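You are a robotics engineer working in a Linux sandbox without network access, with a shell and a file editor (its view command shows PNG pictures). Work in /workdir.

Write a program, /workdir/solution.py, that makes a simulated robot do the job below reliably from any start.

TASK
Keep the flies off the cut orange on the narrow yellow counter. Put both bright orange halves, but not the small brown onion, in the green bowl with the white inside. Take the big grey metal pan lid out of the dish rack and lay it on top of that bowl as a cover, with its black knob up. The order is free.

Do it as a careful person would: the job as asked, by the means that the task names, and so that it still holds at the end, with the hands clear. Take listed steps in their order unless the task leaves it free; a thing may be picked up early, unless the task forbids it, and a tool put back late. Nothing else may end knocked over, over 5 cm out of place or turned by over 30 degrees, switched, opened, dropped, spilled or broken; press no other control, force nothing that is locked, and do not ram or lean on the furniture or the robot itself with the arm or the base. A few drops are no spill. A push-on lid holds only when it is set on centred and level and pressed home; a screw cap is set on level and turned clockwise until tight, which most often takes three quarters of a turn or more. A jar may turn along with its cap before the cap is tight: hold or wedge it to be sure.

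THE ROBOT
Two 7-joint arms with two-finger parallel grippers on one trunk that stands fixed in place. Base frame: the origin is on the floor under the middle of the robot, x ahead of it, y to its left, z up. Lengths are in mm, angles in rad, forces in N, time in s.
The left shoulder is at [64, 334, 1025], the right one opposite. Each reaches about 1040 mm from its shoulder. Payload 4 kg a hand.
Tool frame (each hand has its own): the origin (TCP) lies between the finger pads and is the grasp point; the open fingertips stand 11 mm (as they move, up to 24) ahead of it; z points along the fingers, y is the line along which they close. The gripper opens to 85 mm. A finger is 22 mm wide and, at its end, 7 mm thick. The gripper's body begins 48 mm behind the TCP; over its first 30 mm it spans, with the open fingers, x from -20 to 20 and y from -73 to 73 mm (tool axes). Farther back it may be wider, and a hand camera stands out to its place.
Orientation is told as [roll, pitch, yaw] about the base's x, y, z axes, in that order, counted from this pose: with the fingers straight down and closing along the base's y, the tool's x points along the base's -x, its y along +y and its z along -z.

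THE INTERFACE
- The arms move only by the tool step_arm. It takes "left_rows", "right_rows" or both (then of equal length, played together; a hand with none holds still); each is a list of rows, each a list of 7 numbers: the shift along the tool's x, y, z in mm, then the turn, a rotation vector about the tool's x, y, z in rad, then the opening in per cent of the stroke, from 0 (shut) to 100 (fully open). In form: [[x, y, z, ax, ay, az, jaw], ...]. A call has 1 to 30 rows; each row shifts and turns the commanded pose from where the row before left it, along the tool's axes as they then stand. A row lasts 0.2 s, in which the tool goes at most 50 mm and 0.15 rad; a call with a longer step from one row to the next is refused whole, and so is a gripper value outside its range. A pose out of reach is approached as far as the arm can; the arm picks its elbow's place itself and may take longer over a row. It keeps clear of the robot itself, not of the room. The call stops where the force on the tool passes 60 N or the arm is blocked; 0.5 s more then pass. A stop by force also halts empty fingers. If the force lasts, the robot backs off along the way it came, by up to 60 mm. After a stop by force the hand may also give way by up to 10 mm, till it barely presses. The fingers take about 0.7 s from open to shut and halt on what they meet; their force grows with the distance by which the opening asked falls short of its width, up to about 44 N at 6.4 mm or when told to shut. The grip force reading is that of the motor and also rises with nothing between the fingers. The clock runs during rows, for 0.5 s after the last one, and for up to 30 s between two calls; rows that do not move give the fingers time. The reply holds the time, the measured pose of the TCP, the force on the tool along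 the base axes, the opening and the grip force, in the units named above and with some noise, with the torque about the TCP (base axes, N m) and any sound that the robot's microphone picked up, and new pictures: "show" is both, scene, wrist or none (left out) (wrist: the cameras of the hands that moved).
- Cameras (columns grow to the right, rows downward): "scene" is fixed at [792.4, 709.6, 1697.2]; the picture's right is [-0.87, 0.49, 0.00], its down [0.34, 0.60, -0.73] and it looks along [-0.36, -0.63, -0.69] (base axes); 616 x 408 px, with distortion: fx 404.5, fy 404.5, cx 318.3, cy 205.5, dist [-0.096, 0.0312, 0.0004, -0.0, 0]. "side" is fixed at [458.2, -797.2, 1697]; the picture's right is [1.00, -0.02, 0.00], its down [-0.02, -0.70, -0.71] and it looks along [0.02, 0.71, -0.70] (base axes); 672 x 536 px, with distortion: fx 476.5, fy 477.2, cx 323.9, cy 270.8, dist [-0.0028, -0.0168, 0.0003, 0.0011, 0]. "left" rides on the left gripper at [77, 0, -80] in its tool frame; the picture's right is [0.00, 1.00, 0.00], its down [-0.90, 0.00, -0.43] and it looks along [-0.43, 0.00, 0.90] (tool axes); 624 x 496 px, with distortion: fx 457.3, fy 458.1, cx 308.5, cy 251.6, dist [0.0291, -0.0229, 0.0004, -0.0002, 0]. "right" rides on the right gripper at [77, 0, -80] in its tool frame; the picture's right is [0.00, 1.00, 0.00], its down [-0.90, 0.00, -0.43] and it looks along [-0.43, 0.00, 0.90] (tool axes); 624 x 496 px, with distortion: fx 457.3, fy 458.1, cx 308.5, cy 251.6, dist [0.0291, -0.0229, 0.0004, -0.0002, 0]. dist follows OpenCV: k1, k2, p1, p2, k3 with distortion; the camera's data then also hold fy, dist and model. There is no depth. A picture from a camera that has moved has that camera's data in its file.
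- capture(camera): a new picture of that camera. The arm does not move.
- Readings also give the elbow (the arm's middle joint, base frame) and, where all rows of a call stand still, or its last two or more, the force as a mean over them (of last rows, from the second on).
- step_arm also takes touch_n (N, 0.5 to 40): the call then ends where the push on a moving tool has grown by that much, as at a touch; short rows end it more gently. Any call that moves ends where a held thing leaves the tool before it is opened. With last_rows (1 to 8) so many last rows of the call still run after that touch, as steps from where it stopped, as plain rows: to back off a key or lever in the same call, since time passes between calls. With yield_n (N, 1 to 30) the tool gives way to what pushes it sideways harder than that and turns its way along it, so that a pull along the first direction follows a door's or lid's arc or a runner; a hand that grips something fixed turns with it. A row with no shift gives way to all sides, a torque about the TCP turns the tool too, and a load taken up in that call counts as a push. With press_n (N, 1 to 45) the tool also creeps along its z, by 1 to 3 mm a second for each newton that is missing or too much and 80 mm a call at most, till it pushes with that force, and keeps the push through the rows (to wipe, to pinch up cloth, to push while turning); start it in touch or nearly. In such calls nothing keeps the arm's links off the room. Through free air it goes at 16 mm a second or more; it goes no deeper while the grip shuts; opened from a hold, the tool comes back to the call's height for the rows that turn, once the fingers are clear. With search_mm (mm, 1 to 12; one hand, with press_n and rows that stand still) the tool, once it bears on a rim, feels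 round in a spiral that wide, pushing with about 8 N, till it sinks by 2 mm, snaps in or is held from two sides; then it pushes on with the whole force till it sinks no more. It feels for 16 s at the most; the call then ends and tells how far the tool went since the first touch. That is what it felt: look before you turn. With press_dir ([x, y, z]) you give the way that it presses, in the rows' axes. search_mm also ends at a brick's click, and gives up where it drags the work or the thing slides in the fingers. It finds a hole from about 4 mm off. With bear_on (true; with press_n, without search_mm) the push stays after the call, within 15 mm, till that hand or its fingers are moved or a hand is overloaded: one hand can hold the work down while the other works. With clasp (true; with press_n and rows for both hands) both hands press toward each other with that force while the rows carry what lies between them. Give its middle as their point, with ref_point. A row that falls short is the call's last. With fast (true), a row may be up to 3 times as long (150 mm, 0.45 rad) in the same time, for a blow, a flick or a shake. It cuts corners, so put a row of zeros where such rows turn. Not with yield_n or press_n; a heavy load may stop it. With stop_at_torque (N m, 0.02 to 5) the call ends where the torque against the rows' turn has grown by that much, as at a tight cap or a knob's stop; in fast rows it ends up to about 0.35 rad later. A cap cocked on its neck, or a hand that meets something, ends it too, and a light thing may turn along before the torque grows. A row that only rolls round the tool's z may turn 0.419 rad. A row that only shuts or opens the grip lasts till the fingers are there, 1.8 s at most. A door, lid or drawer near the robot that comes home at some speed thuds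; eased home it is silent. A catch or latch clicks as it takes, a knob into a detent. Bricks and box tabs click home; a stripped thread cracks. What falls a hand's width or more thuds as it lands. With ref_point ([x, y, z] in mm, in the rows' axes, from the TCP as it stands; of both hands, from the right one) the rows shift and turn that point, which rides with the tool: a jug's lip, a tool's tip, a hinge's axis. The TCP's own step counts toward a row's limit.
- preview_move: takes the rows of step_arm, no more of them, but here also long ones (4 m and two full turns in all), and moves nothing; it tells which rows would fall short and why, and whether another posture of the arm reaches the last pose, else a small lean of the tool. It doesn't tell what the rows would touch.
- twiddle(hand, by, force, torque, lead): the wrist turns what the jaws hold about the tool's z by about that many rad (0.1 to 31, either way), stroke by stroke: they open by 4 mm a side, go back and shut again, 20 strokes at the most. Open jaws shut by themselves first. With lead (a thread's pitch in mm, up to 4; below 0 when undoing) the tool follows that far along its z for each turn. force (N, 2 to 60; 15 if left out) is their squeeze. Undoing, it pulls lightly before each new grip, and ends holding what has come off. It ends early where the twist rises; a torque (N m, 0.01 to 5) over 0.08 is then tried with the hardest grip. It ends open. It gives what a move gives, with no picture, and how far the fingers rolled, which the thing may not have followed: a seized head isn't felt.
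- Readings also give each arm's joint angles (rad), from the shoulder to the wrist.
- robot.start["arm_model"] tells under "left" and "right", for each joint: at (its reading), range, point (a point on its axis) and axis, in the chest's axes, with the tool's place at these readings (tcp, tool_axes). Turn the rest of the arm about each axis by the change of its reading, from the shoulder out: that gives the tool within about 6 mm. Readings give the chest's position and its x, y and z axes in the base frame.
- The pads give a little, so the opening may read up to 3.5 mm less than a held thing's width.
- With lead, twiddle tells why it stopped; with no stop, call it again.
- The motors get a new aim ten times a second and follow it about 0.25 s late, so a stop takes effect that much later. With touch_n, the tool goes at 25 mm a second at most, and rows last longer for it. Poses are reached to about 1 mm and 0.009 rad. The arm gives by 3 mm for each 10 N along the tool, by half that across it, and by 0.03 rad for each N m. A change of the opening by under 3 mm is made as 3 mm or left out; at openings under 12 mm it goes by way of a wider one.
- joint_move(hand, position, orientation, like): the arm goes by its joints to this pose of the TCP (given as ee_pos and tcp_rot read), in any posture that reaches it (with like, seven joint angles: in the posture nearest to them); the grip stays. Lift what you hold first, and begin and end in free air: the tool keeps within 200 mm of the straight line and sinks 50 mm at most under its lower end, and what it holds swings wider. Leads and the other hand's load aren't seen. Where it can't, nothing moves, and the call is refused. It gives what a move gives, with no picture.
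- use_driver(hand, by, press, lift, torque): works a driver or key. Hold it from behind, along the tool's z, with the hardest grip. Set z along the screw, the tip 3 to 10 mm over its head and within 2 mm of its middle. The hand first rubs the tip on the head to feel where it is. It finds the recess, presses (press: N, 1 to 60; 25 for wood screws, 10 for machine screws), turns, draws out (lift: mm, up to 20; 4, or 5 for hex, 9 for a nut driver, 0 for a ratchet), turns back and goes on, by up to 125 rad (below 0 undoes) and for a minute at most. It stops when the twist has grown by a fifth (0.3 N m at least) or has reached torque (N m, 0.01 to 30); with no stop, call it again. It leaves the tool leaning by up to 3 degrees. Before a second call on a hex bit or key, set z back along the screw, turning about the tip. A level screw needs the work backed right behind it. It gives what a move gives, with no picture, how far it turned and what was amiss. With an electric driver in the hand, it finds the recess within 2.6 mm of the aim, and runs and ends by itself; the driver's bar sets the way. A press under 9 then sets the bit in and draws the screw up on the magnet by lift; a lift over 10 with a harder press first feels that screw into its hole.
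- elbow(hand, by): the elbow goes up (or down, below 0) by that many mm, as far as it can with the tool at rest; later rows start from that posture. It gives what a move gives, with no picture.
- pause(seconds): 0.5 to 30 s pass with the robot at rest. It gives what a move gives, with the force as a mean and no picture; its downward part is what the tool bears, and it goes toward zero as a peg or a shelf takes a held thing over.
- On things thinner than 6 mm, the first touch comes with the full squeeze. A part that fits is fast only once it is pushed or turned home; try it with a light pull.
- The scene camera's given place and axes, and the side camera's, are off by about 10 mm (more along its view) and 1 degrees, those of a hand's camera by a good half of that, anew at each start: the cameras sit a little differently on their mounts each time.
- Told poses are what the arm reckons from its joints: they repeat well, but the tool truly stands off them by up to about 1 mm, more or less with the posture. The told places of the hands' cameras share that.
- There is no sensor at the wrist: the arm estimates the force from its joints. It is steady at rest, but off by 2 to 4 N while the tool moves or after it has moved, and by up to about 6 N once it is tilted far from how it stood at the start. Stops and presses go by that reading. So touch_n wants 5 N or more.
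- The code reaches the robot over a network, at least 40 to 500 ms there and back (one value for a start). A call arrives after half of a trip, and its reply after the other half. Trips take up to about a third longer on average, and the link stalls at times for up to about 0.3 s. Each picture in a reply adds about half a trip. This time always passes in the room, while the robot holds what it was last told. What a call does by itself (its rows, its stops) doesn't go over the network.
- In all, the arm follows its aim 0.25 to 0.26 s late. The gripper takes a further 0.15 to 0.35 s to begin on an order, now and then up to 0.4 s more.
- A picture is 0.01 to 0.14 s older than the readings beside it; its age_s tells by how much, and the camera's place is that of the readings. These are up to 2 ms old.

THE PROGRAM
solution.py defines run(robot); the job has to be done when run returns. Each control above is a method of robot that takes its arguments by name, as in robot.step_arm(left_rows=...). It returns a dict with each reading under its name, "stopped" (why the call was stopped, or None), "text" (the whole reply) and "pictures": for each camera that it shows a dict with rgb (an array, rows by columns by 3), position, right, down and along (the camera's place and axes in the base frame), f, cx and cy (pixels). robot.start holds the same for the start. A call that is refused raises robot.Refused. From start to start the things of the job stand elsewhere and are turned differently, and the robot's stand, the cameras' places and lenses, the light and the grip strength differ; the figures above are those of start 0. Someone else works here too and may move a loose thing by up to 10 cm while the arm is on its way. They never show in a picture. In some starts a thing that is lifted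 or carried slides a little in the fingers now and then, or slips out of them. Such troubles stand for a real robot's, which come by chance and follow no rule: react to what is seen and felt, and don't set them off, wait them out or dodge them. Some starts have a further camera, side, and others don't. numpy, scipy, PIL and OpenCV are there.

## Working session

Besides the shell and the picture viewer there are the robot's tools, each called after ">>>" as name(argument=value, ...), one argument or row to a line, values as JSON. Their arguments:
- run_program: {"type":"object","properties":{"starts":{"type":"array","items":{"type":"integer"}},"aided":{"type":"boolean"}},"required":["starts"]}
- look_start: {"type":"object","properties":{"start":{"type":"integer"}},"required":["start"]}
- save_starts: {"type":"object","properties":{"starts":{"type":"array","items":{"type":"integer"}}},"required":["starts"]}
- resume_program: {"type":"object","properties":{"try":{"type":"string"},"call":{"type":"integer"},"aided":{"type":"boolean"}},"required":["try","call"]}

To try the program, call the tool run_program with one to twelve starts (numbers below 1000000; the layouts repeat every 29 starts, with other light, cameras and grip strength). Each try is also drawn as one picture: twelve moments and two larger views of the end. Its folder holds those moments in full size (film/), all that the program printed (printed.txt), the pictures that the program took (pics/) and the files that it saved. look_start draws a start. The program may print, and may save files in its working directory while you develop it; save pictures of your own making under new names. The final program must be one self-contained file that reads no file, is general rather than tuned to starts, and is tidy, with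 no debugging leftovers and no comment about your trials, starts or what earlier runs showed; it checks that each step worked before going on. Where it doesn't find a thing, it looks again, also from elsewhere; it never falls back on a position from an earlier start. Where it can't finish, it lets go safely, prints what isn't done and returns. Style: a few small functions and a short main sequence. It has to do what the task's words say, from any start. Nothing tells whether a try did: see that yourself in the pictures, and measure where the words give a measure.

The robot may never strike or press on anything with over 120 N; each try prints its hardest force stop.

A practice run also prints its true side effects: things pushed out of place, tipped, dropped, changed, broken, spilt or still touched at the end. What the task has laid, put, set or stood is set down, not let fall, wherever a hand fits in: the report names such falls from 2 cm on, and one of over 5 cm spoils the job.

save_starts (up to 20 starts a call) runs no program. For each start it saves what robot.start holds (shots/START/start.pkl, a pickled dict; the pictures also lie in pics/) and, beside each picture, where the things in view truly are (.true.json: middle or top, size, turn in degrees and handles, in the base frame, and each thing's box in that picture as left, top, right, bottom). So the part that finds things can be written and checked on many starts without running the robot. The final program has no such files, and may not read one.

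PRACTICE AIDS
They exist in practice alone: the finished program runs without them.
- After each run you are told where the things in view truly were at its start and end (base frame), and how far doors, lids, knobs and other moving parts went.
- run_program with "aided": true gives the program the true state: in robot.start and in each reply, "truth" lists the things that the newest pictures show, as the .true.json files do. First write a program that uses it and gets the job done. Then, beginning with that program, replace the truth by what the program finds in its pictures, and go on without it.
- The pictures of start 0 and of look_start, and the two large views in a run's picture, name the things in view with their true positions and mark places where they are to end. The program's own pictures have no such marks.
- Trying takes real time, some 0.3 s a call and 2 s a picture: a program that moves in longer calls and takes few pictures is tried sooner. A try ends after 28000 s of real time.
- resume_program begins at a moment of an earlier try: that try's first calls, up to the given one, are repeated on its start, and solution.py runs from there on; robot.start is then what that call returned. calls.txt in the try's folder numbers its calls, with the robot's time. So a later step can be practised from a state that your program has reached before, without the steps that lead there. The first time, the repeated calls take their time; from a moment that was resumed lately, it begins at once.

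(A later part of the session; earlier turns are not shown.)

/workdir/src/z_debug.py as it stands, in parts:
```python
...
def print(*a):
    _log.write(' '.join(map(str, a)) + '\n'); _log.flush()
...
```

>>> resume_program(
  try="034_start87004",
  call=24,
)

```text
start 87004: the program ran to its end; ended at 68 s after 0 calls; force stops 0; side effects: none; picture: runs/041_start87004/film.png
truly, at the start (base frame, mm): orange half middle [513.0, -237.0, 914.0], turned -87.0 degrees; enamel bowl middle [570.0, -93.0, 925.0], turned 177.0 degrees; orange half middle [517.0, -384.0, 914.0], turned -27.0 degrees; pan lid middle [605.0, 415.0, 1030.0], turned 180.0 degrees; left hutch door middle [726.0, -353.0, 1199.0], slid to 0.0 (shut 0.0, open 500.0); salad bowl middle [705.0, 195.0, 1002.0], turned 0.0 degrees; onion middle [563.0, -511.0, 921.0], turned 0.0 degrees; dish soap bottle middle [735.0, 38.0, 1026.0], turned 0.0 degrees; mixing bowl middle [705.0, 195.0, 962.0], turned 0.0 degrees
truly, at the end (base frame, mm): orange half middle [571.0, -273.0, 914.0], turned 90.0 degrees; enamel bowl middle [570.0, -93.0, 925.0], turned 177.0 degrees; orange half middle [517.0, -384.0, 914.0], turned -27.0 degrees; pan lid middle [605.0, 415.0, 1030.0], turned 180.0 degrees; onion middle [563.0, -511.0, 921.0], turned 0.0 degrees; left hutch door middle [726.0, -353.0, 1199.0], slid to 0.0 (shut 0.0, open 500.0); counter drawer middle [644.0, -298.0, 751.0], slid to 45.0 (shut 0.0, open 312.0); dish soap bottle middle [735.0, 38.0, 1026.0], turned 0.0 degrees; salad bowl middle [705.0, 195.0, 1002.0], turned 0.0 degrees; mixing bowl middle [705.0, 195.0, 962.0], turned 0.0 degrees; dish rack middle [765.0, 320.0, 953.0], turned 0.0 degrees
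truly, parts that move: left hutch door slides from 0 (shut) to 500 (open) mm: 0 at the start, 0 to 0 on the way, 0 at the end; counter drawer slides from 0 (shut) to 312 (open) mm: 45 at the start, 45 to 45 on the way, 45 at the end
right_ee_pos [528.8, -257.2, 1026.5]
right_tcp_rot [0.002, 0.005, 2.355]
right_wrist_force [0.8, -0.5, 0.2]
right_width 85.3
right_grip_force 0.0
stopped None
```

>>> resume_program(
  try="034_start87004",
  call=39,
)

```text
start 87004: the program ran to its end; ended at 91 s after 0 calls; force stops 0; side effects: none; picture: runs/042_start87004/film.png
truly, at the start (base frame, mm): orange half middle [513.0, -237.0, 914.0], turned -87.0 degrees; enamel bowl middle [570.0, -93.0, 925.0], turned 177.0 degrees; orange half middle [517.0, -384.0, 914.0], turned -27.0 degrees; pan lid middle [605.0, 415.0, 1030.0], turned 180.0 degrees; left hutch door middle [726.0, -353.0, 1199.0], slid to 0.0 (shut 0.0, open 500.0); salad bowl middle [705.0, 195.0, 1002.0], turned 0.0 degrees; onion middle [563.0, -511.0, 921.0], turned 0.0 degrees; dish soap bottle middle [735.0, 38.0, 1026.0], turned 0.0 degrees; mixing bowl middle [705.0, 195.0, 962.0], turned 0.0 degrees
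truly, at the end (base frame, mm): orange half middle [571.0, -273.0, 914.0], turned 90.0 degrees; enamel bowl middle [570.0, -93.0, 925.0], turned 177.0 degrees; orange half middle [517.0, -384.0, 914.0], turned -27.0 degrees; pan lid middle [605.0, 415.0, 1030.0], turned 180.0 degrees; counter drawer middle [644.0, -298.0, 751.0], slid to 45.0 (shut 0.0, open 312.0); onion middle [563.0, -511.0, 921.0], turned 0.0 degrees; left hutch door middle [726.0, -353.0, 1199.0], slid to 0.0 (shut 0.0, open 500.0); dish soap bottle middle [735.0, 38.0, 1026.0], turned 0.0 degrees; salad bowl middle [705.0, 195.0, 1002.0], turned 0.0 degrees; mixing bowl middle [705.0, 195.0, 962.0], turned 0.0 degrees; dish rack middle [765.0, 320.0, 953.0], turned 0.0 degrees
truly, parts that move: left hutch door slides from 0 (shut) to 500 (open) mm: 0 at the start, 0 to 0 on the way, 0 at the end; counter drawer slides from 0 (shut) to 312 (open) mm: 45 at the start, 45 to 45 on the way, 45 at the end; right hutch door slides from 0 (shut) to 500 (open) mm: 0 at the start, 0 to 0 on the way, 0 at the end
right_ee_pos [570.8, -276.2, 935.4]
right_tcp_rot [0.0, -0.004, -1.042]
right_wrist_force [0.2, 0.3, 1.8]
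right_width 85.3
right_grip_force 0.0
stopped None
```

```bash
cd /workdir && cat > solution.py <<'EOF'
def run(robot):
    for w in (79, 76, 73, 70, 67, 64, 61):
        s = robot.step_arm(right_rows=[[0, 0, 0, 0, 0, 0, w / 85 * 100]] * 3)
        print(w, s["right_width"], s["right_grip_force"], s["right_wrist_force"], s["right_ee_pos"], s["stopped"])
    s = robot.step_arm(right_rows=[[0, 0, 0, 0, 0, 0, 100]] * 3)
    s = robot.step_arm(right_rows=[[0, 0, -20, 0, 0, 0, 100]] * 3)
EOF
cat dentstat.py | head -50; cat runs/038_start87004/printed.txt runs/039_start87004/printed.txt runs/040_start87004/printed.txt
```

```text
import re,glob,sys
import numpy as np
H=[]
for d in sorted(glob.glob('runs/*')):
    try: L=open(d+'/log.txt').read().split('\n')
    except OSError: continue
    phase=''; h=None
    for l in L:
        if l.startswith('=='): phase=l.split()[1][:4]; h=None
        m=re.match(r' r +(\d+)(t?) +\[(.*?)\] p(\S+) y(\S+) w(\S+)/(\d+) g(\S+) .* t(\d+) ?(.*)',l)
        if not m or phase not in('turn','put_'): continue
        if int(m[7])<72:
            if h is None: h=dict(run=d[5:].replace('start',''),phase=phase,pitch=float(m[4]),seq=[],slip=False); H.append(h)
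            h['seq'].append((float(m[6]),int(m[7]),float(m[8]),m[1]=='3' and all(s[3] for s in h['seq'])))
            if 'left the tool' in m[10]: h['slip']=True
        else: h=None
print(len(H),'holds in',len({h['run'] for h in H}),'tries', sorted({h['run'][:3] for h in H}))
f=lambda h:' '.join(f"{w}/{j}:{g}" for w,j,g,c in h['seq'][:5])+(' SLIP' if h['slip'] else '')
print('--- more than one closing step')
for h in H:
    if sum(s[3] for s in h['seq'])>1 and int(h['run'][:3])>=14: print(h['run'],h['phase'],int(h['pitch']),f(h))
print('--- one step, width fell > 0.7 mm')
for h in H:
    w=[s[0] for s in h['seq'] if s[2]>3]
    if sum(s[3] for s in h['seq'])==1 and w and w[0]-min(w)>0.7 and int(h['run'][:3])>=14: print(h['run'],h['phase'],int(h['pitch']),f(h))
for ph in('turn','put_'):
    A=np.array([h['seq'][0][:3] for h in H if h['phase']==ph and h['seq'][0][1]==64 and h['seq'][0][2]>2]); print(ph,len(A),'width',np.percentile(A[:,0],[0,10,50,90,100]),'squeeze',np.percentile(A[:,2],[0,10,50,90,100]))
{'clock': 52.6, 'right_ee_pos': [511.2, -242.7, 917.5], 'right_width': 64.1, 'right_grip_force': 11.8, 'right_wrist_force': [-0.3, 0.6, 5.4], 'left_wrist_force': [0.9, 1.0, 1.1]}
{'clock': 93.4, 'right_ee_pos': [570.8, -275.9, 935.7], 'right_width': 65.9, 'right_grip_force': 3.2, 'right_wrist_force': [1.1, -0.5, 1.8], 'left_wrist_force': [1.0, 0.7, 0.3]}
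{'clock': 59.3, 'right_ee_pos': [584.2, -293.7, 949.3], 'right_width': 64.1, 'right_grip_force': 11.5, 'right_wrist_force': [1.0, -2.1, -0.1], 'left_wrist_force': [0.3, 1.0, 1.4]}
```

>>> resume_program(
  try="034_start87004",
  call=39,
)

```text
start 87004: the program ran to its end; ended at 105 s after 9 calls; force stops 0; side effects: none; picture: runs/043_start87004/film.png
truly, at the start (base frame, mm): orange half middle [513.0, -237.0, 914.0], turned -87.0 degrees; enamel bowl middle [570.0, -93.0, 925.0], turned 177.0 degrees; orange half middle [517.0, -384.0, 914.0], turned -27.0 degrees; pan lid middle [605.0, 415.0, 1030.0], turned 180.0 degrees; left hutch door middle [726.0, -353.0, 1199.0], slid to 0.0 (shut 0.0, open 500.0); salad bowl middle [705.0, 195.0, 1002.0], turned 0.0 degrees; onion middle [563.0, -511.0, 921.0], turned 0.0 degrees; dish soap bottle middle [735.0, 38.0, 1026.0], turned 0.0 degrees; mixing bowl middle [705.0, 195.0, 962.0], turned 0.0 degrees
truly, at the end (base frame, mm): orange half middle [570.0, -273.0, 914.0], turned 90.0 degrees; enamel bowl middle [570.0, -93.0, 925.0], turned 177.0 degrees; orange half middle [517.0, -384.0, 914.0], turned -27.0 degrees; pan lid middle [605.0, 415.0, 1030.0], turned 180.0 degrees; onion middle [563.0, -511.0, 921.0], turned 0.0 degrees; counter drawer middle [644.0, -298.0, 751.0], slid to 45.0 (shut 0.0, open 312.0); left hutch door middle [726.0, -353.0, 1199.0], slid to 0.0 (shut 0.0, open 500.0); dish soap bottle middle [735.0, 38.0, 1026.0], turned 0.0 degrees; salad bowl middle [705.0, 195.0, 1002.0], turned 0.0 degrees; mixing bowl middle [705.0, 195.0, 962.0], turned 0.0 degrees; dish rack middle [765.0, 320.0, 953.0], turned 0.0 degrees
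truly, parts that move: left hutch door slides from 0 (shut) to 500 (open) mm: 0 at the start, 0 to 0 on the way, 0 at the end; counter drawer slides from 0 (shut) to 312 (open) mm: 45 at the start, 45 to 45 on the way, 45 at the end
79 79.2 0.0 [0.2, 0.3, 1.9] [571.0, -276.0, 935.4] None
76 76.3 0.1 [0.2, 0.2, 1.7] [571.0, -276.0, 935.4] None
73 73.1 0.1 [0.1, 0.2, 1.8] [571.0, -276.0, 935.4] None
70 70.6 0.0 [0.1, 0.3, 1.7] [571.0, -276.0, 935.5] None
67 67.7 3.3 [0.3, 0.4, 2.6] [570.9, -275.9, 936.0] None
64 66.2 7.7 [0.2, 0.4, 4.4] [571.0, -275.9, 936.4] None
61 64.8 14.5 [0.0, 0.3, 4.9] [570.9, -276.0, 937.2] None
```

```bash
cd /workdir && cat > solution.py <<'EOF'
def run(robot):
    for w in (73, 70, 67, 64, 61, 58, 55):
        s = robot.step_arm(right_rows=[[0, 0, 0, 0, 0, 0, w / 85 * 100]] * 3)
        print(w, s["right_width"], s["right_grip_force"], s["right_wrist_force"], s["right_ee_pos"], s["stopped"], s["text"][-150:].replace("\n", " | ") if w == 55 else "")
    s = robot.step_arm(right_rows=[[0, 0, 0, 0, 0, 0, 100]] * 3)
    s = robot.step_arm(right_rows=[[0, 0, -20, 0, 0, 0, 100]] * 3)
EOF
```

```text
(no output)
```

>>> resume_program(
  try="034_start87004",
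  call=39,
)

```text
start 87004: the program ran to its end; ended at 107 s after 9 calls; force stops 0; side effects: orange half broken; picture: runs/044_start87004/film.png
truly, at the start (base frame, mm): orange half middle [513.0, -237.0, 914.0], turned -87.0 degrees; enamel bowl middle [570.0, -93.0, 925.0], turned 177.0 degrees; orange half middle [517.0, -384.0, 914.0], turned -27.0 degrees; pan lid middle [605.0, 415.0, 1030.0], turned 180.0 degrees; left hutch door middle [726.0, -353.0, 1199.0], slid to 0.0 (shut 0.0, open 500.0); salad bowl middle [705.0, 195.0, 1002.0], turned 0.0 degrees; onion middle [563.0, -511.0, 921.0], turned 0.0 degrees; dish soap bottle middle [735.0, 38.0, 1026.0], turned 0.0 degrees; mixing bowl middle [705.0, 195.0, 962.0], turned 0.0 degrees
truly, at the end (base frame, mm): orange half middle [570.0, -273.0, 914.0], turned 91.0 degrees; enamel bowl middle [570.0, -93.0, 925.0], turned 177.0 degrees; orange half middle [517.0, -384.0, 914.0], turned -27.0 degrees; pan lid middle [605.0, 415.0, 1030.0], turned 180.0 degrees; onion middle [563.0, -511.0, 921.0], turned 0.0 degrees; counter drawer middle [644.0, -298.0, 751.0], slid to 45.0 (shut 0.0, open 312.0); left hutch door middle [726.0, -353.0, 1199.0], slid to 0.0 (shut 0.0, open 500.0); dish soap bottle middle [735.0, 38.0, 1026.0], turned 0.0 degrees; salad bowl middle [705.0, 195.0, 1002.0], turned 0.0 degrees; mixing bowl middle [705.0, 195.0, 962.0], turned 0.0 degrees; dish rack middle [765.0, 320.0, 953.0], turned 0.0 degrees
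truly, parts that move: left hutch door slides from 0 (shut) to 500 (open) mm: 0 at the start, 0 to 0 on the way, 0 at the end; counter drawer slides from 0 (shut) to 312 (open) mm: 45 at the start, 45 to 45 on the way, 45 at the end
73 73.1 0.0 [0.4, 0.3, 1.9] [571.0, -276.0, 935.4] None 
70 70.6 0.4 [1.2, -0.2, 2.0] [571.0, -276.0, 935.4] None 
67 68.0 3.8 [0.8, -0.3, 3.1] [570.8, -275.8, 936.3] None 
64 66.2 7.4 [0.8, -0.4, 4.6] [570.8, -275.8, 936.7] None 
61 64.8 14.6 [0.7, -0.2, 5.3] [571.0, -275.7, 937.0] None 
58 61.9 14.7 [0.4, -0.4, 6.1] [570.8, -275.7, 937.8] None 
55 59.8 18.8 [-0.1, -0.4, 8.1] [570.9, -275.9, 938.4] None ut the tool's z of: [5.934, -1.745] | chest position: [-0.3, -0.1, 1024.8] | chest axes: [[1.0, 0.0, 0.0001], [0.0, 1.0, -0.0001], [-0.0001, 0.0001, 1.0]]
```

```bash
cd /workdir && cat > solution.py <<'EOF'
def run(robot):
    for w in (73, 70, 67, 64, 61, 58):
        s = robot.step_arm(right_rows=[[0, 0, 0, 0, 0, 0, w / 85 * 100]] * 3)
        print(w, s["right_width"], s["right_grip_force"], s["right_wrist_force"], s["right_ee_pos"], s["stopped"])
    for w in (61, 64, 67, 70, 73, 70, 67, 64):
        s = robot.step_arm(right_rows=[[0, 0, 0, 0, 0, 0, w / 85 * 100]] * 3)
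        print(w, s["right_width"], s["right_grip_force"], s["right_wrist_force"], s["right_ee_pos"], s["stopped"])
    s = robot.step_arm(right_rows=[[0, 0, 0, 0, 0, 0, 100]] * 3)
    s = robot.step_arm(right_rows=[[0, 0, -20, 0, 0, 0, 100]] * 3)
EOF
sed -n 60,130p runs/034_start87004/calls.txt | tr '\n' ';'; python3 dentstat.py | head -70
```

```text
60 120.8 s preview_move;61 124.7 s step_arm;62 124.9 s capture;63 128.4 s step_arm;64 130.7 s step_arm;65 132.5 s step_arm;66 132.8 s preview_move;67 140.6 s step_arm;68 142.1 s step_arm;69 143.8 s step_arm;70 146.0 s step_arm;71 149.1 s step_arm;72 149.3 s preview_move;73 154.7 s step_arm;74 154.8 s capture;75 155.2 s preview_move;76 157.1 s step_arm;77 157.3 s capture;78 157.6 s preview_move;79 159.5 s step_arm;80 159.8 s capture;81 161.1 s preview_move;82 161.3 s preview_move;83 164.2 s step_arm;84 164.4 s capture;85 168.0 s step_arm;86 170.1 s step_arm;87 170.3 s preview_move;88 174.7 s step_arm;89 174.9 s capture;90 176.4 s step_arm;91 178.5 s step_arm;92 180.2 s step_arm;93 182.5 s step_arm;94 184.0 s step_arm;95 184.2 s preview_move;96 186.4 s step_arm;97 186.6 s capture;98 186.9 s preview_move;99 188.9 s step_arm;100 189.1 s capture;101 189.4 s preview_move;102 192.1 s step_arm;103 192.3 s capture;104 192.9 s preview_move;105 194.2 s step_arm;106 194.4 s capture;107 194.7 s preview_move;108 196.7 s step_arm;109 196.9 s capture;110 197.2 s preview_move;111 199.3 s step_arm;112 199.6 s capture;113 199.9 s preview_move;114 202.6 s step_arm;115 202.8 s capture;116 205.1 s preview_move;117 212.6 s step_arm;118 218.0 s step_arm;119 219.2 s joint_move;120 219.5 s preview_move;121 221.7 s step_arm;122 221.9 s capture;123 222.2 s preview_move;124 223.4 s step_arm;125 223.6 s capture;126 223.9 s preview_move;127 225.0 s step_arm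;128 225.2 s capture;129 228.1 s preview_move;130 229.3 s step_arm;248 holds in 47 tries ['020', '023', '025', '027', '028', '030', '033']
--- more than one closing step
020_1 turn -42 66.7/64:11.8 65.5/61:17.3 65.5/61:16.7 65.5/61:17.2
020_1 turn -42 66.7/64:8.9 65.5/61:16.4 65.5/61:17.3 65.5/61:16.4
020_13 turn -35 67.3/64:11.6 65.9/61:19.1 65.9/61:19.3 65.9/61:19.2
020_13 put_ 0 67.6/64:11.7 66.3/61:18.3 66.3/61:17.6 66.3/61:18.0 66.3/61:17.9
020_13 turn -42 67.3/64:10.6 66.3/61:18.7 65.9/61:18.6 65.9/61:18.1
020_26 turn -42 66.2/64:10.8 64.4/61:16.9 64.4/61:16.5 64.4/61:17.1
020_3 turn -42 67.2/64:9.0 66.0/61:16.7 66.0/61:17.1 66.0/61:16.7
020_3 turn -42 67.2/64:8.0 66.0/61:15.8 61.2/61:0.0 SLIP
020_3 turn -42 67.2/64:9.0 66.0/61:16.9 64.5/61:12.4 64.8/61:11.8
020_5 turn -42 66.3/64:10.5 64.7/61:18.9 64.7/61:18.0 64.7/61:18.5
020_5 turn -42 66.3/64:11.8 64.4/61:15.4 64.4/61:15.2 64.4/61:15.8
020_6 turn -42 67.5/64:11.8 65.6/61:20.3 64.0/61:11.9 64.0/61:12.6
020_6 turn -42 67.5/64:10.0 66.0/61:18.5 66.0/61:17.8 66.0/61:18.0
023_10 turn -42 67.6/64:11.9 66.9/61:18.4 66.9/61:17.8 66.9/61:17.7
023_11 turn -42 67.3/64:8.6 65.9/61:16.0 65.9/61:16.0 65.9/61:15.3
023_11 turn -42 68.1/64:11.6 67.0/61:19.2 67.0/61:19.4 67.0/61:19.5
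023_12 turn -42 66.2/64:11.0 64.8/61:17.5 64.8/61:18.0 64.8/61:17.7
023_12 turn -42 67.0/64:10.6 65.1/61:18.4 65.1/61:18.2 65.1/61:18.2
023_12 put_ 0 67.0/64:11.3 65.1/61:18.1 64.8/61:16.8 64.8/61:16.7 65.1/61:16.3
023_14 turn -42 67.3/64:11.2 65.9/61:19.1 65.9/61:18.8 65.9/61:18.8
023_14 put_ 0 67.7/64:12.0 66.2/61:19.1 66.2/61:18.7 66.2/61:19.4 66.2/61:18.9
023_14 turn -42 67.3/64:11.0 65.9/61:18.6 65.9/61:19.6 65.9/61:18.5
023_16 turn -42 67.2/64:11.7 66.4/61:17.2 60.8/61:0.0 SLIP
023_19 turn -35 67.7/64:9.2 66.6/61:15.4 61.2/61:0.0 SLIP
023_19 turn -42 68.0/64:10.8 66.6/61:18.4 65.6/61:13.6 65.6/61:13.8
023_19 put_ 0 68.0/64:10.8 66.6/61:18.3 66.3/61:17.8 66.3/61:17.6 66.3/61:17.7
023_19 turn -42 67.7/64:8.9 66.3/61:14.9 66.3/61:15.1 66.3/61:14.8
023_8 put_ 0 67.3/64:10.5 66.0/61:18.5 66.0/61:17.6 66.0/61:18.2 66.0/61:18.5
025_20 turn -35 67.6/64:10.8 66.5/61:17.0 66.5/61:17.6 66.5/61:17.6
025_20 put_ 0 68.1/64:10.9 67.2/61:17.7 66.7/61:16.2 66.7/61:16.3 66.7/61:16.7
025_20 turn -42 67.6/64:9.8 66.5/61:17.3 66.5/61:17.3 66.5/61:16.9
025_21 put_ 0 64.6/64:2.8 58.9/61:0.3 SLIP
025_23 turn -42 66.5/64:8.4 64.8/61:18.0 64.8/61:18.1 64.8/61:18.4
025_23 turn -42 66.8/64:11.4 65.5/61:20.8 65.5/61:21.1 65.5/61:21.2
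025_24 turn -42 66.7/64:10.7 65.7/61:18.0 65.7/61:18.3 65.7/61:18.0
025_24 put_ 0 67.3/64:11.4 65.7/61:17.7 64.7/61:16.5 64.7/61:15.7 64.7/61:16.4
025_24 turn -42 66.3/64:10.4 65.7/61:15.8 60.1/61:0.0 SLIP
025_24 turn -42 66.7/64:10.5 65.3/61:15.5 59.7/61:0.0 SLIP
025_24 turn -42 66.3/64:10.4 65.7/61:16.1 65.7/61:15.8 65.7/61:16.4
025_25 turn -35 67.2/64:10.3 66.0/61:18.3 66.0/61:18.2 66.0/61:18.9
025_25 turn -42 67.2/64:9.8 66.0/61:18.7 66.0/61:18.9 66.0/61:17.8
025_27 turn -42 67.6/64:9.5 66.4/61:15.5 66.4/61:15.2 66.4/61:15.4
025_27 turn -42 67.6/64:9.5 66.8/61:15.1 66.8/61:15.7 66.8/61:15.4
025_27 put_ 0 67.6/64:11.2 66.8/61:14.9 66.8/61:15.2 66.8/61:15.2 66.4/61:14.3
025_29 turn -42 67.1/64:11.1 66.4/61:17.7 66.4/61:17.1 66.4/61:17.2
025_29 turn -42 66.9/64:8.5 65.6/61:16.0 65.6/61:16.1 65.6/61:16.0
025_44 turn -42 67.2/64:9.1 66.0/61:18.4 66.0/61:18.4 66.0/61:18.0
025_44 turn -42 67.2/64:9.4 66.4/61:18.6 66.0/61:18.7 66.0/61:18.6
025_57 turn -42 66.7/64:11.2 65.5/61:20.1 60.1/61:0.0 SLIP
027_637 turn -42 66.8/64:10.2 65.7/61:19.6 65.7/61:18.7 65.7/61:19.3
028_1402 turn -42 67.2/64:10.3 65.9/61:19.0 65.9/61:18.4 65.9/61:19.4
028_1503 turn -42 67.6/64:11.2 66.5/61:20.5 60.4/61:0.0 SLIP
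028_1503 turn -42 67.6/64:10.8 66.5/61:17.6 65.2/61:13.8 65.2/61:13.3
028_1604 turn -35 67.6/64:9.7 66.1/61:16.1 66.1/61:15.8 66.1/61:15.7
028_1604 turn -42 66.9/64:8.5 65.7/61:15.4 65.7/61:15.3 65.7/61:15.5
028_1705 turn -42 67.6/64:10.2 66.0/61:21.1 66.0/61:19.9 66.0/61:20.8
028_1806 turn -42 67.2/64:11.3 65.9/61:17.5 63.6/61:6.5 63.6/61:6.1
028_1806 put_ 0 68.5/64:11.5 65.9/61:16.7 65.9/61:17.0 65.9/61:16.2 65.9/61:16.3
028_1806 turn -42 67.6/64:10.5 65.5/61:18.2 65.5/61:18.0 65.5/61:18.0
028_1806 put_ 0 67.6/64:11.7 66.4/61:18.8 60.1/61:0.0 SLIP
028_1806 put_ 0 67.6/64:10.1 65.9/61:18.6 65.5/61:17.8 65.5/61:17.6 65.9/61:17.8
030_3062 turn -42 67.6/64:11.0 66.4/61:21.4 66.4/61:21.8 66.4/61:21.2
030_3216 turn -42 68.0/64:11.4 66.9/61:21.0 66.0/61:17.2 66.0/61:17.1
030_3216 turn -42 66.9/64:8.5 65.6/61:13.9 65.6/61:13.3 65.6/61:13.9
033_58181 turn -42 66.7/64:11.3 65.9/61:15.8 65.9/61:15.6 65.9/61:16.0
033_58212 turn -35 67.7/64:10.8 66.2/61:19.2 66.2/61:18.3 66.2/61:19.0
033_58212 turn -42 67.7/64:10.7 66.2/61:18.5 66.2/61:19.0 66.2/61:19.0
033_65 turn -42 67.2/64:10.0 66.3/61:16.4 64.8/61:11.7 64.8/61:12.1
```

>>> resume_program(
  try="034_start87004",
  call=39,
)

```text
start 87004: the program ran to its end; ended at 117 s after 16 calls; force stops 0; side effects: orange half broken; picture: runs/045_start87004/film.png
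truly, at the start (base frame, mm): orange half middle [513.0, -237.0, 914.0], turned -87.0 degrees; enamel bowl middle [570.0, -93.0, 925.0], turned 177.0 degrees; orange half middle [517.0, -384.0, 914.0], turned -27.0 degrees; pan lid middle [605.0, 415.0, 1030.0], turned 180.0 degrees; left hutch door middle [726.0, -353.0, 1199.0], slid to 0.0 (shut 0.0, open 500.0); salad bowl middle [705.0, 195.0, 1002.0], turned 0.0 degrees; onion middle [563.0, -511.0, 921.0], turned 0.0 degrees; dish soap bottle middle [735.0, 38.0, 1026.0], turned 0.0 degrees; mixing bowl middle [705.0, 195.0, 962.0], turned 0.0 degrees
truly, at the end (base frame, mm): orange half middle [570.0, -274.0, 914.0], turned 91.0 degrees; enamel bowl middle [570.0, -93.0, 925.0], turned 177.0 degrees; orange half middle [517.0, -384.0, 914.0], turned -27.0 degrees; pan lid middle [605.0, 415.0, 1030.0], turned 180.0 degrees; onion middle [563.0, -511.0, 921.0], turned 0.0 degrees; counter drawer middle [644.0, -298.0, 751.0], slid to 45.0 (shut 0.0, open 312.0); left hutch door middle [726.0, -353.0, 1199.0], slid to 0.0 (shut 0.0, open 500.0); dish soap bottle middle [735.0, 38.0, 1026.0], turned 0.0 degrees; salad bowl middle [705.0, 195.0, 1002.0], turned 0.0 degrees; mixing bowl middle [705.0, 195.0, 962.0], turned 0.0 degrees; dish rack middle [765.0, 320.0, 953.0], turned 0.0 degrees
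truly, parts that move: left hutch door slides from 0 (shut) to 500 (open) mm: 0 at the start, 0 to 0 on the way, 0 at the end; counter drawer slides from 0 (shut) to 312 (open) mm: 45 at the start, 45 to 45 on the way, 45 at the end
73 73.1 0.0 [0.4, 0.3, 1.9] [571.0, -276.0, 935.4] None
70 70.6 0.4 [1.2, -0.2, 2.0] [571.0, -276.0, 935.4] None
67 68.0 3.8 [0.8, -0.3, 3.1] [570.8, -275.8, 936.3] None
64 66.2 7.4 [0.8, -0.4, 4.6] [570.8, -275.8, 936.7] None
61 64.8 14.6 [0.7, -0.2, 5.3] [571.0, -275.7, 937.0] None
58 61.9 14.7 [0.4, -0.4, 6.1] [570.8, -275.7, 937.8] None
61 62.3 12.1 [0.3, -0.3, 4.7] [570.6, -276.0, 938.6] None
64 65.2 2.4 [0.4, -1.6, 1.9] [570.4, -276.0, 938.4] None
67 68.0 0.4 [0.0, -0.9, 1.5] [570.6, -275.8, 937.4] None
70 70.9 0.0 [-0.1, -0.9, 1.4] [570.6, -275.8, 937.6] None
73 74.2 0.1 [-0.2, -1.1, 1.2] [570.6, -275.9, 937.6] None
70 69.8 0.1 [-0.2, -0.9, 1.3] [570.6, -275.8, 937.6] None
67 67.0 0.2 [-0.3, -1.0, 1.3] [570.6, -275.8, 937.6] None
64 64.8 3.4 [-0.2, -0.9, 2.6] [570.6, -276.0, 938.1] None
```

```bash
cd /workdir && cat > solution.py <<'EOF'
def run(robot):
    for w in (73, 70, 67, 64, 61, 58, 61, 64, 67, 70, 73, 70, 67, 64):
        s = robot.step_arm(right_rows=[[0, 0, 0, 0, 0, 0, w / 85 * 100]] * 3)
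        print(w, s["right_width"], s["right_grip_force"], s["right_wrist_force"], s["right_ee_pos"])
    s = robot.step_arm(right_rows=[[0, 0, 0, 0, 0, 0, 100]] * 3)
    s = robot.step_arm(right_rows=[[0, 0, -20, 0, 0, 0, 100]] * 3)
EOF
```

```text
(no output)
```

>>> resume_program(
  try="034_start87004",
  call=16,
)

```text
start 87004: the program ran to its end; ended at 75 s after 16 calls; force stops 0; side effects: orange half broken; picture: runs/046_start87004/film.png
truly, at the start (base frame, mm): orange half middle [513.0, -237.0, 914.0], turned -87.0 degrees; enamel bowl middle [570.0, -93.0, 925.0], turned 177.0 degrees; orange half middle [517.0, -384.0, 914.0], turned -27.0 degrees; pan lid middle [605.0, 415.0, 1030.0], turned 180.0 degrees; left hutch door middle [726.0, -353.0, 1199.0], slid to 0.0 (shut 0.0, open 500.0); salad bowl middle [705.0, 195.0, 1002.0], turned 0.0 degrees; onion middle [563.0, -511.0, 921.0], turned 0.0 degrees; dish soap bottle middle [735.0, 38.0, 1026.0], turned 0.0 degrees; mixing bowl middle [705.0, 195.0, 962.0], turned 0.0 degrees
truly, at the end (base frame, mm): orange half middle [515.0, -236.0, 914.0], turned -87.0 degrees; enamel bowl middle [570.0, -93.0, 925.0], turned 177.0 degrees; orange half middle [517.0, -384.0, 914.0], turned -27.0 degrees; pan lid middle [605.0, 415.0, 1030.0], turned 180.0 degrees; onion middle [563.0, -511.0, 921.0], turned 0.0 degrees; counter drawer middle [644.0, -298.0, 751.0], slid to 45.0 (shut 0.0, open 312.0); left hutch door middle [726.0, -353.0, 1199.0], slid to 0.0 (shut 0.0, open 500.0); salad bowl middle [705.0, 195.0, 1002.0], turned 0.0 degrees; dish soap bottle middle [735.0, 38.0, 1026.0], turned 0.0 degrees; mixing bowl middle [705.0, 195.0, 962.0],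 turned 0.0 degrees; dish rack middle [765.0, 320.0, 953.0], turned 0.0 degrees
truly, parts that move: left hutch door slides from 0 (shut) to 500 (open) mm: 0 at the start, 0 to 0 on the way, 0 at the end; counter drawer slides from 0 (shut) to 312 (open) mm: 45 at the start, 45 to 45 on the way, 45 at the end; right hutch door slides from 0 (shut) to 500 (open) mm: 0 at the start, 0 to 0 on the way, 0 at the end
73 73.1 0.0 [0.8, 2.6, 3.1] [511.4, -242.2, 916.6]
70 70.6 1.2 [-0.4, 3.0, 3.7] [511.3, -242.1, 916.7]
67 76.7 0.1 [0.2, 3.5, 1.7] [511.4, -242.1, 916.5]
64 66.2 5.9 [0.0, 1.7, 1.8] [511.5, -242.6, 916.9]
61 64.4 14.5 [-0.3, 1.6, 2.3] [511.4, -242.5, 917.1]
58 61.6 14.0 [0.1, 2.7, 4.6] [511.6, -242.3, 917.3]
61 62.3 9.0 [-0.7, 0.7, 3.4] [511.7, -241.8, 917.0]
64 64.8 0.6 [-0.4, 1.5, 2.9] [511.7, -241.8, 917.1]
67 68.0 0.0 [-0.3, 1.6, 2.8] [511.7, -241.8, 917.1]
70 70.9 0.1 [-0.5, 1.5, 2.7] [511.7, -241.8, 917.1]
73 74.2 0.0 [-0.4, 1.6, 2.8] [511.7, -241.8, 917.1]
70 69.8 0.1 [-0.5, 1.6, 2.8] [511.7, -241.8, 917.1]
67 67.0 0.1 [-0.4, 1.5, 2.8] [511.7, -241.8, 917.1]
64 64.4 1.6 [-0.6, 1.3, 3.1] [511.7, -241.8, 917.1]
```

>>> resume_program(
  try="034_start87004",
  call=63,
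)

```text
start 87004: the program ran to its end; ended at 157 s after 16 calls; force stops 0; side effects: orange half broken; picture: runs/047_start87004/film.png
truly, at the start (base frame, mm): orange half middle [513.0, -237.0, 914.0], turned -87.0 degrees; enamel bowl middle [570.0, -93.0, 925.0], turned 177.0 degrees; orange half middle [517.0, -384.0, 914.0], turned -27.0 degrees; pan lid middle [605.0, 415.0, 1030.0], turned 180.0 degrees; left hutch door middle [726.0, -353.0, 1199.0], slid to 0.0 (shut 0.0, open 500.0); salad bowl middle [705.0, 195.0, 1002.0], turned 0.0 degrees; onion middle [563.0, -511.0, 921.0], turned 0.0 degrees; dish soap bottle middle [735.0, 38.0, 1026.0], turned 0.0 degrees; mixing bowl middle [705.0, 195.0, 962.0], turned 0.0 degrees
truly, at the end (base frame, mm): orange half middle [582.0, -113.0, 921.0], turned 90.0 degrees; enamel bowl middle [570.0, -93.0, 925.0], turned 177.0 degrees; orange half middle [518.0, -387.0, 914.0], turned -27.0 degrees; pan lid middle [605.0, 415.0, 1030.0], turned 180.0 degrees; onion middle [563.0, -511.0, 921.0], turned 0.0 degrees; counter drawer middle [644.0, -298.0, 751.0], slid to 45.0 (shut 0.0, open 312.0); left hutch door middle [726.0, -353.0, 1199.0], slid to 0.0 (shut 0.0, open 500.0); salad bowl middle [705.0, 195.0, 1002.0], turned 0.0 degrees; mixing bowl middle [705.0, 195.0, 962.0], turned 0.0 degrees; dish rack middle [765.0, 320.0, 953.0], turned 0.0 degrees
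truly, parts that move: left hutch door slides from 0 (shut) to 500 (open) mm: 0 at the start, 0 to 0 on the way, 0 at the end; counter drawer slides from 0 (shut) to 312 (open) mm: 45 at the start, 45 to 45 on the way, 45 at the end; right hutch door slides from 0 (shut) to 500 (open) mm: 0 at the start, 0 to 0 on the way, 0 at the end
73 73.1 0.1 [0.5, -0.8, 1.6] [514.5, -381.0, 916.4]
70 70.9 2.2 [1.8, -1.3, 2.9] [513.1, -380.8, 916.1]
67 64.8 21.0 [0.8, -0.2, 2.2] [513.9, -380.5, 916.8]
64 66.2 8.3 [0.6, -0.6, 0.4] [513.6, -380.7, 916.2]
61 65.2 18.2 [-0.2, -0.7, 0.3] [513.5, -380.5, 916.3]
58 62.6 20.0 [1.0, -1.0, 0.8] [514.3, -381.1, 916.3]
61 64.1 10.9 [0.6, -1.4, 2.3] [513.7, -380.8, 916.3]
64 64.8 4.9 [1.3, -1.0, 2.1] [513.6, -380.4, 916.5]
67 67.7 0.6 [1.2, 0.3, 2.7] [513.3, -380.9, 915.7]
70 70.9 0.0 [1.0, -0.1, 2.3] [513.2, -381.0, 915.7]
73 73.4 0.1 [0.9, -0.4, 2.3] [513.2, -381.0, 915.7]
70 70.9 0.1 [0.9, -0.2, 2.2] [513.2, -381.0, 915.7]
67 67.3 0.7 [0.7, 0.0, 2.3] [513.3, -380.8, 915.9]
64 68.0 2.2 [0.6, -1.2, 1.5] [513.9, -381.3, 916.1]
```

```bash
cd /workdir && python3 dentstat.py | tail -45; for s in 87007 87038 87103; do echo $s; sed -n 11,22p runs/034_start$s/calls.txt | tr '\n' ';'; echo; done
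cat > solution.py <<'EOF'
def run(robot):
    for w in (64, 60.8, 57.6):
        for n in (3, 2):
            s = robot.step_arm(right_rows=[[0, 0, 0, 0, 0, 0, w / 85 * 100]] * n)
            print(w, s["right_width"], s["right_grip_force"], s["right_wrist_force"], s["right_ee_pos"])
    s = robot.step_arm(right_rows=[[0, 0, 0, 0, 0, 0, 100]] * 3)
    s = robot.step_arm(right_rows=[[0, 0, 0, 0, 0, 0, 64 / 85 * 100]] * 4)
    print(64, s["right_width"], s["right_grip_force"], s["right_wrist_force"], s["right_ee_pos"])
    s = robot.step_arm(right_rows=[[0, 0, 0, 0, 0, 0, 100]] * 3)
    s = robot.step_arm(right_rows=[[0, 0, -20, 0, 0, 0, 100]] * 3)
EOF
```

```text
025_25 turn -42 67.2/64:9.8 66.0/61:18.7 66.0/61:18.9 66.0/61:17.8
025_27 turn -42 67.6/64:9.5 66.4/61:15.5 66.4/61:15.2 66.4/61:15.4
025_27 turn -42 67.6/64:9.5 66.8/61:15.1 66.8/61:15.7 66.8/61:15.4
025_27 put_ 0 67.6/64:11.2 66.8/61:14.9 66.8/61:15.2 66.8/61:15.2 66.4/61:14.3
025_29 turn -42 67.1/64:11.1 66.4/61:17.7 66.4/61:17.1 66.4/61:17.2
025_29 turn -42 66.9/64:8.5 65.6/61:16.0 65.6/61:16.1 65.6/61:16.0
025_44 turn -42 67.2/64:9.1 66.0/61:18.4 66.0/61:18.4 66.0/61:18.0
025_44 turn -42 67.2/64:9.4 66.4/61:18.6 66.0/61:18.7 66.0/61:18.6
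025_57 turn -42 66.7/64:11.2 65.5/61:20.1 60.1/61:0.0 SLIP
027_637 turn -42 66.8/64:10.2 65.7/61:19.6 65.7/61:18.7 65.7/61:19.3
028_1402 turn -42 67.2/64:10.3 65.9/61:19.0 65.9/61:18.4 65.9/61:19.4
028_1503 turn -42 67.6/64:11.2 66.5/61:20.5 60.4/61:0.0 SLIP
028_1503 turn -42 67.6/64:10.8 66.5/61:17.6 65.2/61:13.8 65.2/61:13.3
028_1604 turn -35 67.6/64:9.7 66.1/61:16.1 66.1/61:15.8 66.1/61:15.7
028_1604 turn -42 66.9/64:8.5 65.7/61:15.4 65.7/61:15.3 65.7/61:15.5
028_1705 turn -42 67.6/64:10.2 66.0/61:21.1 66.0/61:19.9 66.0/61:20.8
028_1806 turn -42 67.2/64:11.3 65.9/61:17.5 63.6/61:6.5 63.6/61:6.1
028_1806 put_ 0 68.5/64:11.5 65.9/61:16.7 65.9/61:17.0 65.9/61:16.2 65.9/61:16.3
028_1806 turn -42 67.6/64:10.5 65.5/61:18.2 65.5/61:18.0 65.5/61:18.0
028_1806 put_ 0 67.6/64:11.7 66.4/61:18.8 60.1/61:0.0 SLIP
028_1806 put_ 0 67.6/64:10.1 65.9/61:18.6 65.5/61:17.8 65.5/61:17.6 65.9/61:17.8
030_3062 turn -42 67.6/64:11.0 66.4/61:21.4 66.4/61:21.8 66.4/61:21.2
030_3216 turn -42 68.0/64:11.4 66.9/61:21.0 66.0/61:17.2 66.0/61:17.1
030_3216 turn -42 66.9/64:8.5 65.6/61:13.9 65.6/61:13.3 65.6/61:13.9
033_58181 turn -42 66.7/64:11.3 65.9/61:15.8 65.9/61:15.6 65.9/61:16.0
033_58212 turn -35 67.7/64:10.8 66.2/61:19.2 66.2/61:18.3 66.2/61:19.0
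033_58212 turn -42 67.7/64:10.7 66.2/61:18.5 66.2/61:19.0 66.2/61:19.0
033_65 turn -42 67.2/64:10.0 66.3/61:16.4 64.8/61:11.7 64.8/61:12.1
033_67 turn -35 67.7/64:10.8 66.8/61:15.1 66.8/61:15.6 66.8/61:15.4
033_67 turn -42 67.2/64:10.3 66.4/61:17.1 66.4/61:16.4 66.4/61:16.2
--- one step, width fell > 0.7 mm
023_10 put_ 0 69.2/64:17.5 68.8/64:17.0 68.4/64:16.0 68.8/64:16.7
023_19 put_ 0 69.4/64:13.3 68.7/64:13.0 68.7/64:13.5 68.7/64:13.2
023_9 turn -35 66.9/64:12.3 66.0/64:8.2 66.0/64:9.4
025_25 put_ 0 68.0/64:12.1 67.2/64:14.1 67.2/64:13.3 67.2/64:13.8
025_57 turn -42 67.1/64:12.3 66.3/64:9.6 66.3/64:9.0
027_637 put_ 0 67.6/64:15.6 66.8/64:12.1 66.8/64:12.3 67.2/64:13.0
028_1301 turn -42 67.1/64:14.1 65.9/64:10.3 65.9/64:10.2
028_1402 put_ -14 68.7/64:17.2 68.5/64:16.6 68.5/64:16.4 68.0/64:13.9
028_1503 turn -42 68.0/64:12.2 67.2/64:9.2 67.2/64:8.8
028_1503 put_ -14 68.4/64:12.2 67.2/64:12.5 67.2/64:12.8 67.2/64:13.2
030_3062 turn -42 67.6/64:14.1 66.0/64:6.1 66.0/64:6.6
030_3246 put_ 14 68.8/64:18.9 68.0/64:15.9 68.0/64:14.9 68.0/64:15.7
turn 124 width [66.2  66.7  67.25 68.1  69.2 ] squeeze [ 8.    9.43 12.3  15.27 19.4 ]
put_ 114 width [64.6  67.53 68.35 69.17 69.4 ] squeeze [ 2.8  12.03 15.3  18.47 22.1 ]
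87007
11 36.2 s capture;12 37.6 s preview_move;13 41.1 s step_arm;14 41.2 s capture;15 44.7 s step_arm;16 46.3 s step_arm;17 47.8 s step_arm;18 48.1 s preview_move;19 53.0 s step_arm;20 54.4 s step_arm;21 56.1 s step_arm;22 58.1 s step_arm;
87038
11 27.7 s capture;12 29.2 s preview_move;13 33.4 s step_arm;14 33.5 s capture;15 35.0 s step_arm;16 37.0 s step_arm;17 39.2 s step_arm;18 41.3 s joint_move;19 41.4 s preview_move;20 43.2 s step_arm;21 43.4 s capture;22 43.6 s preview_move;
87103
11 41.8 s capture;12 44.0 s preview_move;13 48.4 s step_arm;14 48.9 s capture;15 52.8 s step_arm;16 54.8 s step_arm;17 56.7 s step_arm;18 57.4 s preview_move;19 61.8 s step_arm;20 63.6 s step_arm;21 65.8 s step_arm;22 68.3 s step_arm;
```

>>> resume_program(
  try="034_start87007",
  call=15,
)

```text
start 87007: the program ran to its end; ended at 59 s after 10 calls; force stops 0; side effects: none; picture: runs/048_start87007/film.png
truly, at the start (base frame, mm): orange half middle [668.0, -460.0, 914.0], turned 136.0 degrees; enamel bowl middle [579.0, -173.0, 925.0], turned 2.0 degrees; orange half middle [589.0, -806.0, 914.0], turned 73.0 degrees; pan lid middle [655.0, 415.0, 1030.0], turned 180.0 degrees; dish soap bottle middle [785.0, 38.0, 1026.0], turned 0.0 degrees; salad bowl middle [755.0, 195.0, 1002.0], turned 0.0 degrees; mixing bowl middle [755.0, 195.0, 962.0], turned 0.0 degrees
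truly, at the end (base frame, mm): orange half middle [669.0, -460.0, 914.0], turned 136.0 degrees; enamel bowl middle [579.0, -173.0, 925.0], turned 2.0 degrees; orange half middle [589.0, -806.0, 914.0], turned 73.0 degrees; pan lid middle [655.0, 415.0, 1030.0], turned 180.0 degrees; counter drawer middle [694.0, -298.0, 751.0], slid to 45.0 (shut 0.0, open 312.0); left hutch door middle [776.0, -353.0, 1199.0], slid to 0.0 (shut 0.0, open 500.0); onion middle [613.0, -711.0, 921.0], turned 0.0 degrees; salad bowl middle [755.0, 195.0, 1002.0], turned 0.0 degrees
truly, parts that move: left hutch door slides from 0 (shut) to 500 (open) mm: 0 at the start, 0 to 0 on the way, 0 at the end; right hutch door slides from 0 (shut) to 500 (open) mm: 0 at the start, 0 to 0 on the way, 0 at the end; counter drawer slides from 0 (shut) to 312 (open) mm: 45 at the start, 45 to 45 on the way, 45 at the end
64 68.0 9.9 [-2.5, 2.4, 4.1] [666.3, -457.0, 917.0]
64 68.0 10.2 [-2.0, 2.3, 4.2] [666.3, -457.0, 917.0]
60.8 67.1 18.1 [-2.4, 2.2, 5.7] [666.0, -456.7, 917.2]
60.8 67.1 17.9 [-1.8, 2.2, 5.4] [666.0, -456.7, 917.2]
57.6 65.6 25.1 [-2.7, 2.2, 5.7] [665.9, -456.5, 917.3]
57.6 65.6 25.3 [-2.2, 2.3, 5.6] [665.8, -456.4, 917.4]
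64 67.5 8.1 [-2.5, 1.3, 5.2] [666.2, -456.7, 917.1]
```

>>> resume_program(
  try="034_start87103",
  call=15,
)

```text
start 87103: the program ran to its end; ended at 73 s after 10 calls; force stops 0; side effects: none; picture: runs/049_start87103/film.png
truly, at the start (base frame, mm): orange half middle [630.0, -366.0, 914.0], turned 152.0 degrees; enamel bowl middle [610.0, -106.0, 925.0], turned 12.0 degrees; orange half middle [565.0, -501.0, 914.0], turned 153.0 degrees; pan lid middle [655.0, 415.0, 1030.0], turned 180.0 degrees; dish soap bottle middle [785.0, 38.0, 1026.0], turned 0.0 degrees; salad bowl middle [755.0, 195.0, 1002.0], turned 0.0 degrees; mixing bowl middle [755.0, 195.0, 962.0], turned 0.0 degrees
truly, at the end (base frame, mm): orange half middle [631.0, -368.0, 914.0], turned 152.0 degrees; enamel bowl middle [610.0, -106.0, 925.0], turned 12.0 degrees; orange half middle [565.0, -501.0, 914.0], turned 153.0 degrees; pan lid middle [655.0, 415.0, 1030.0], turned 180.0 degrees; counter drawer middle [694.0, -298.0, 751.0], slid to 45.0 (shut 0.0, open 312.0); onion middle [613.0, -614.0, 921.0], turned 0.0 degrees; left hutch door middle [776.0, -353.0, 1199.0], slid to 0.0 (shut 0.0, open 500.0); dish soap bottle middle [785.0, 38.0, 1026.0], turned 0.0 degrees; salad bowl middle [755.0, 195.0, 1002.0], turned 0.0 degrees
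truly, parts that move: left hutch door slides from 0 (shut) to 500 (open) mm: 0 at the start, 0 to 0 on the way, 0 at the end; counter drawer slides from 0 (shut) to 312 (open) mm: 45 at the start, 45 to 45 on the way, 45 at the end
64 67.1 9.1 [1.0, -0.9, 0.5] [628.9, -365.5, 917.5]
64 67.1 9.6 [0.9, -0.9, 0.7] [628.9, -365.6, 917.5]
60.8 66.0 15.7 [0.9, -1.2, 0.6] [628.8, -365.5, 917.6]
60.8 66.0 16.7 [1.1, -1.0, 0.7] [628.9, -365.4, 917.6]
57.6 63.2 18.4 [2.6, 0.0, 3.9] [629.1, -365.9, 917.9]
57.6 63.2 18.5 [2.8, -0.1, 4.0] [629.0, -365.9, 917.9]
64 66.0 4.6 [2.0, -0.4, 1.5] [628.9, -365.7, 917.1]
```

```bash
cd /workdir && cat > solution.py <<'EOF'
def run(robot):
    def go(ws):
        return robot.step_arm(right_rows=[[0, 0, 0, 0, 0, 0, w / 85 * 100] for w in ws])
    for name, ws in [("ramp", (78, 74.5, 71, 67.5, 64, 64, 64))] * 5 + [("fast", (64, 64, 64))] * 6:
        s = go(ws)
        print(name, s["right_width"], s["right_grip_force"], s["right_ee_pos"])
        go((85, 85, 85))
    s = robot.step_arm(right_rows=[[0, 0, -20, 0, 0, 0, 100]] * 3)
EOF
```

```text
(no output)
```

>>> resume_program(
  try="034_start87004",
  call=16,
)

```text
start 87004: the program ran to its end; ended at 100 s after 23 calls; force stops 0; side effects: none; picture: runs/050_start87004/film.png
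truly, at the start (base frame, mm): orange half middle [513.0, -237.0, 914.0], turned -87.0 degrees; enamel bowl middle [570.0, -93.0, 925.0], turned 177.0 degrees; orange half middle [517.0, -384.0, 914.0], turned -27.0 degrees; pan lid middle [605.0, 415.0, 1030.0], turned 180.0 degrees; left hutch door middle [726.0, -353.0, 1199.0], slid to 0.0 (shut 0.0, open 500.0); salad bowl middle [705.0, 195.0, 1002.0], turned 0.0 degrees; onion middle [563.0, -511.0, 921.0], turned 0.0 degrees; dish soap bottle middle [735.0, 38.0, 1026.0], turned 0.0 degrees; mixing bowl middle [705.0, 195.0, 962.0], turned 0.0 degrees
truly, at the end (base frame, mm): orange half middle [517.0, -233.0, 914.0], turned -88.0 degrees; enamel bowl middle [570.0, -93.0, 925.0], turned 177.0 degrees; orange half middle [517.0, -384.0, 914.0], turned -27.0 degrees; pan lid middle [605.0, 415.0, 1030.0], turned 180.0 degrees; onion middle [563.0, -511.0, 921.0], turned 0.0 degrees; counter drawer middle [644.0, -298.0, 751.0], slid to 45.0 (shut 0.0, open 312.0); left hutch door middle [726.0, -353.0, 1199.0], slid to 0.0 (shut 0.0, open 500.0); salad bowl middle [705.0, 195.0, 1002.0], turned 0.0 degrees; dish soap bottle middle [735.0, 38.0, 1026.0], turned 0.0 degrees; mixing bowl middle [705.0, 195.0, 962.0], turned 0.0 degrees; dish rack middle [765.0, 320.0, 953.0], turned 0.0 degrees
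truly, parts that move: left hutch door slides from 0 (shut) to 500 (open) mm: 0 at the start, 0 to 0 on the way, 0 at the end; counter drawer slides from 0 (shut) to 312 (open) mm: 45 at the start, 45 to 45 on the way, 45 at the end
ramp 67.0 11.3 [511.2, -242.5, 917.1]
ramp 67.0 8.6 [511.7, -241.7, 916.8]
ramp 66.2 8.6 [511.5, -242.1, 917.1]
ramp 66.2 9.0 [511.1, -242.4, 916.5]
ramp 65.9 9.7 [511.4, -242.3, 916.8]
fast 65.9 10.1 [511.7, -241.8, 916.2]
fast 65.9 8.4 [511.5, -242.0, 916.5]
fast 66.2 7.5 [511.5, -242.5, 916.7]
fast 65.9 7.5 [511.6, -242.5, 917.0]
fast 65.9 7.1 [511.6, -242.6, 916.6]
fast 74.5 0.1 [511.6, -242.5, 916.7]
```

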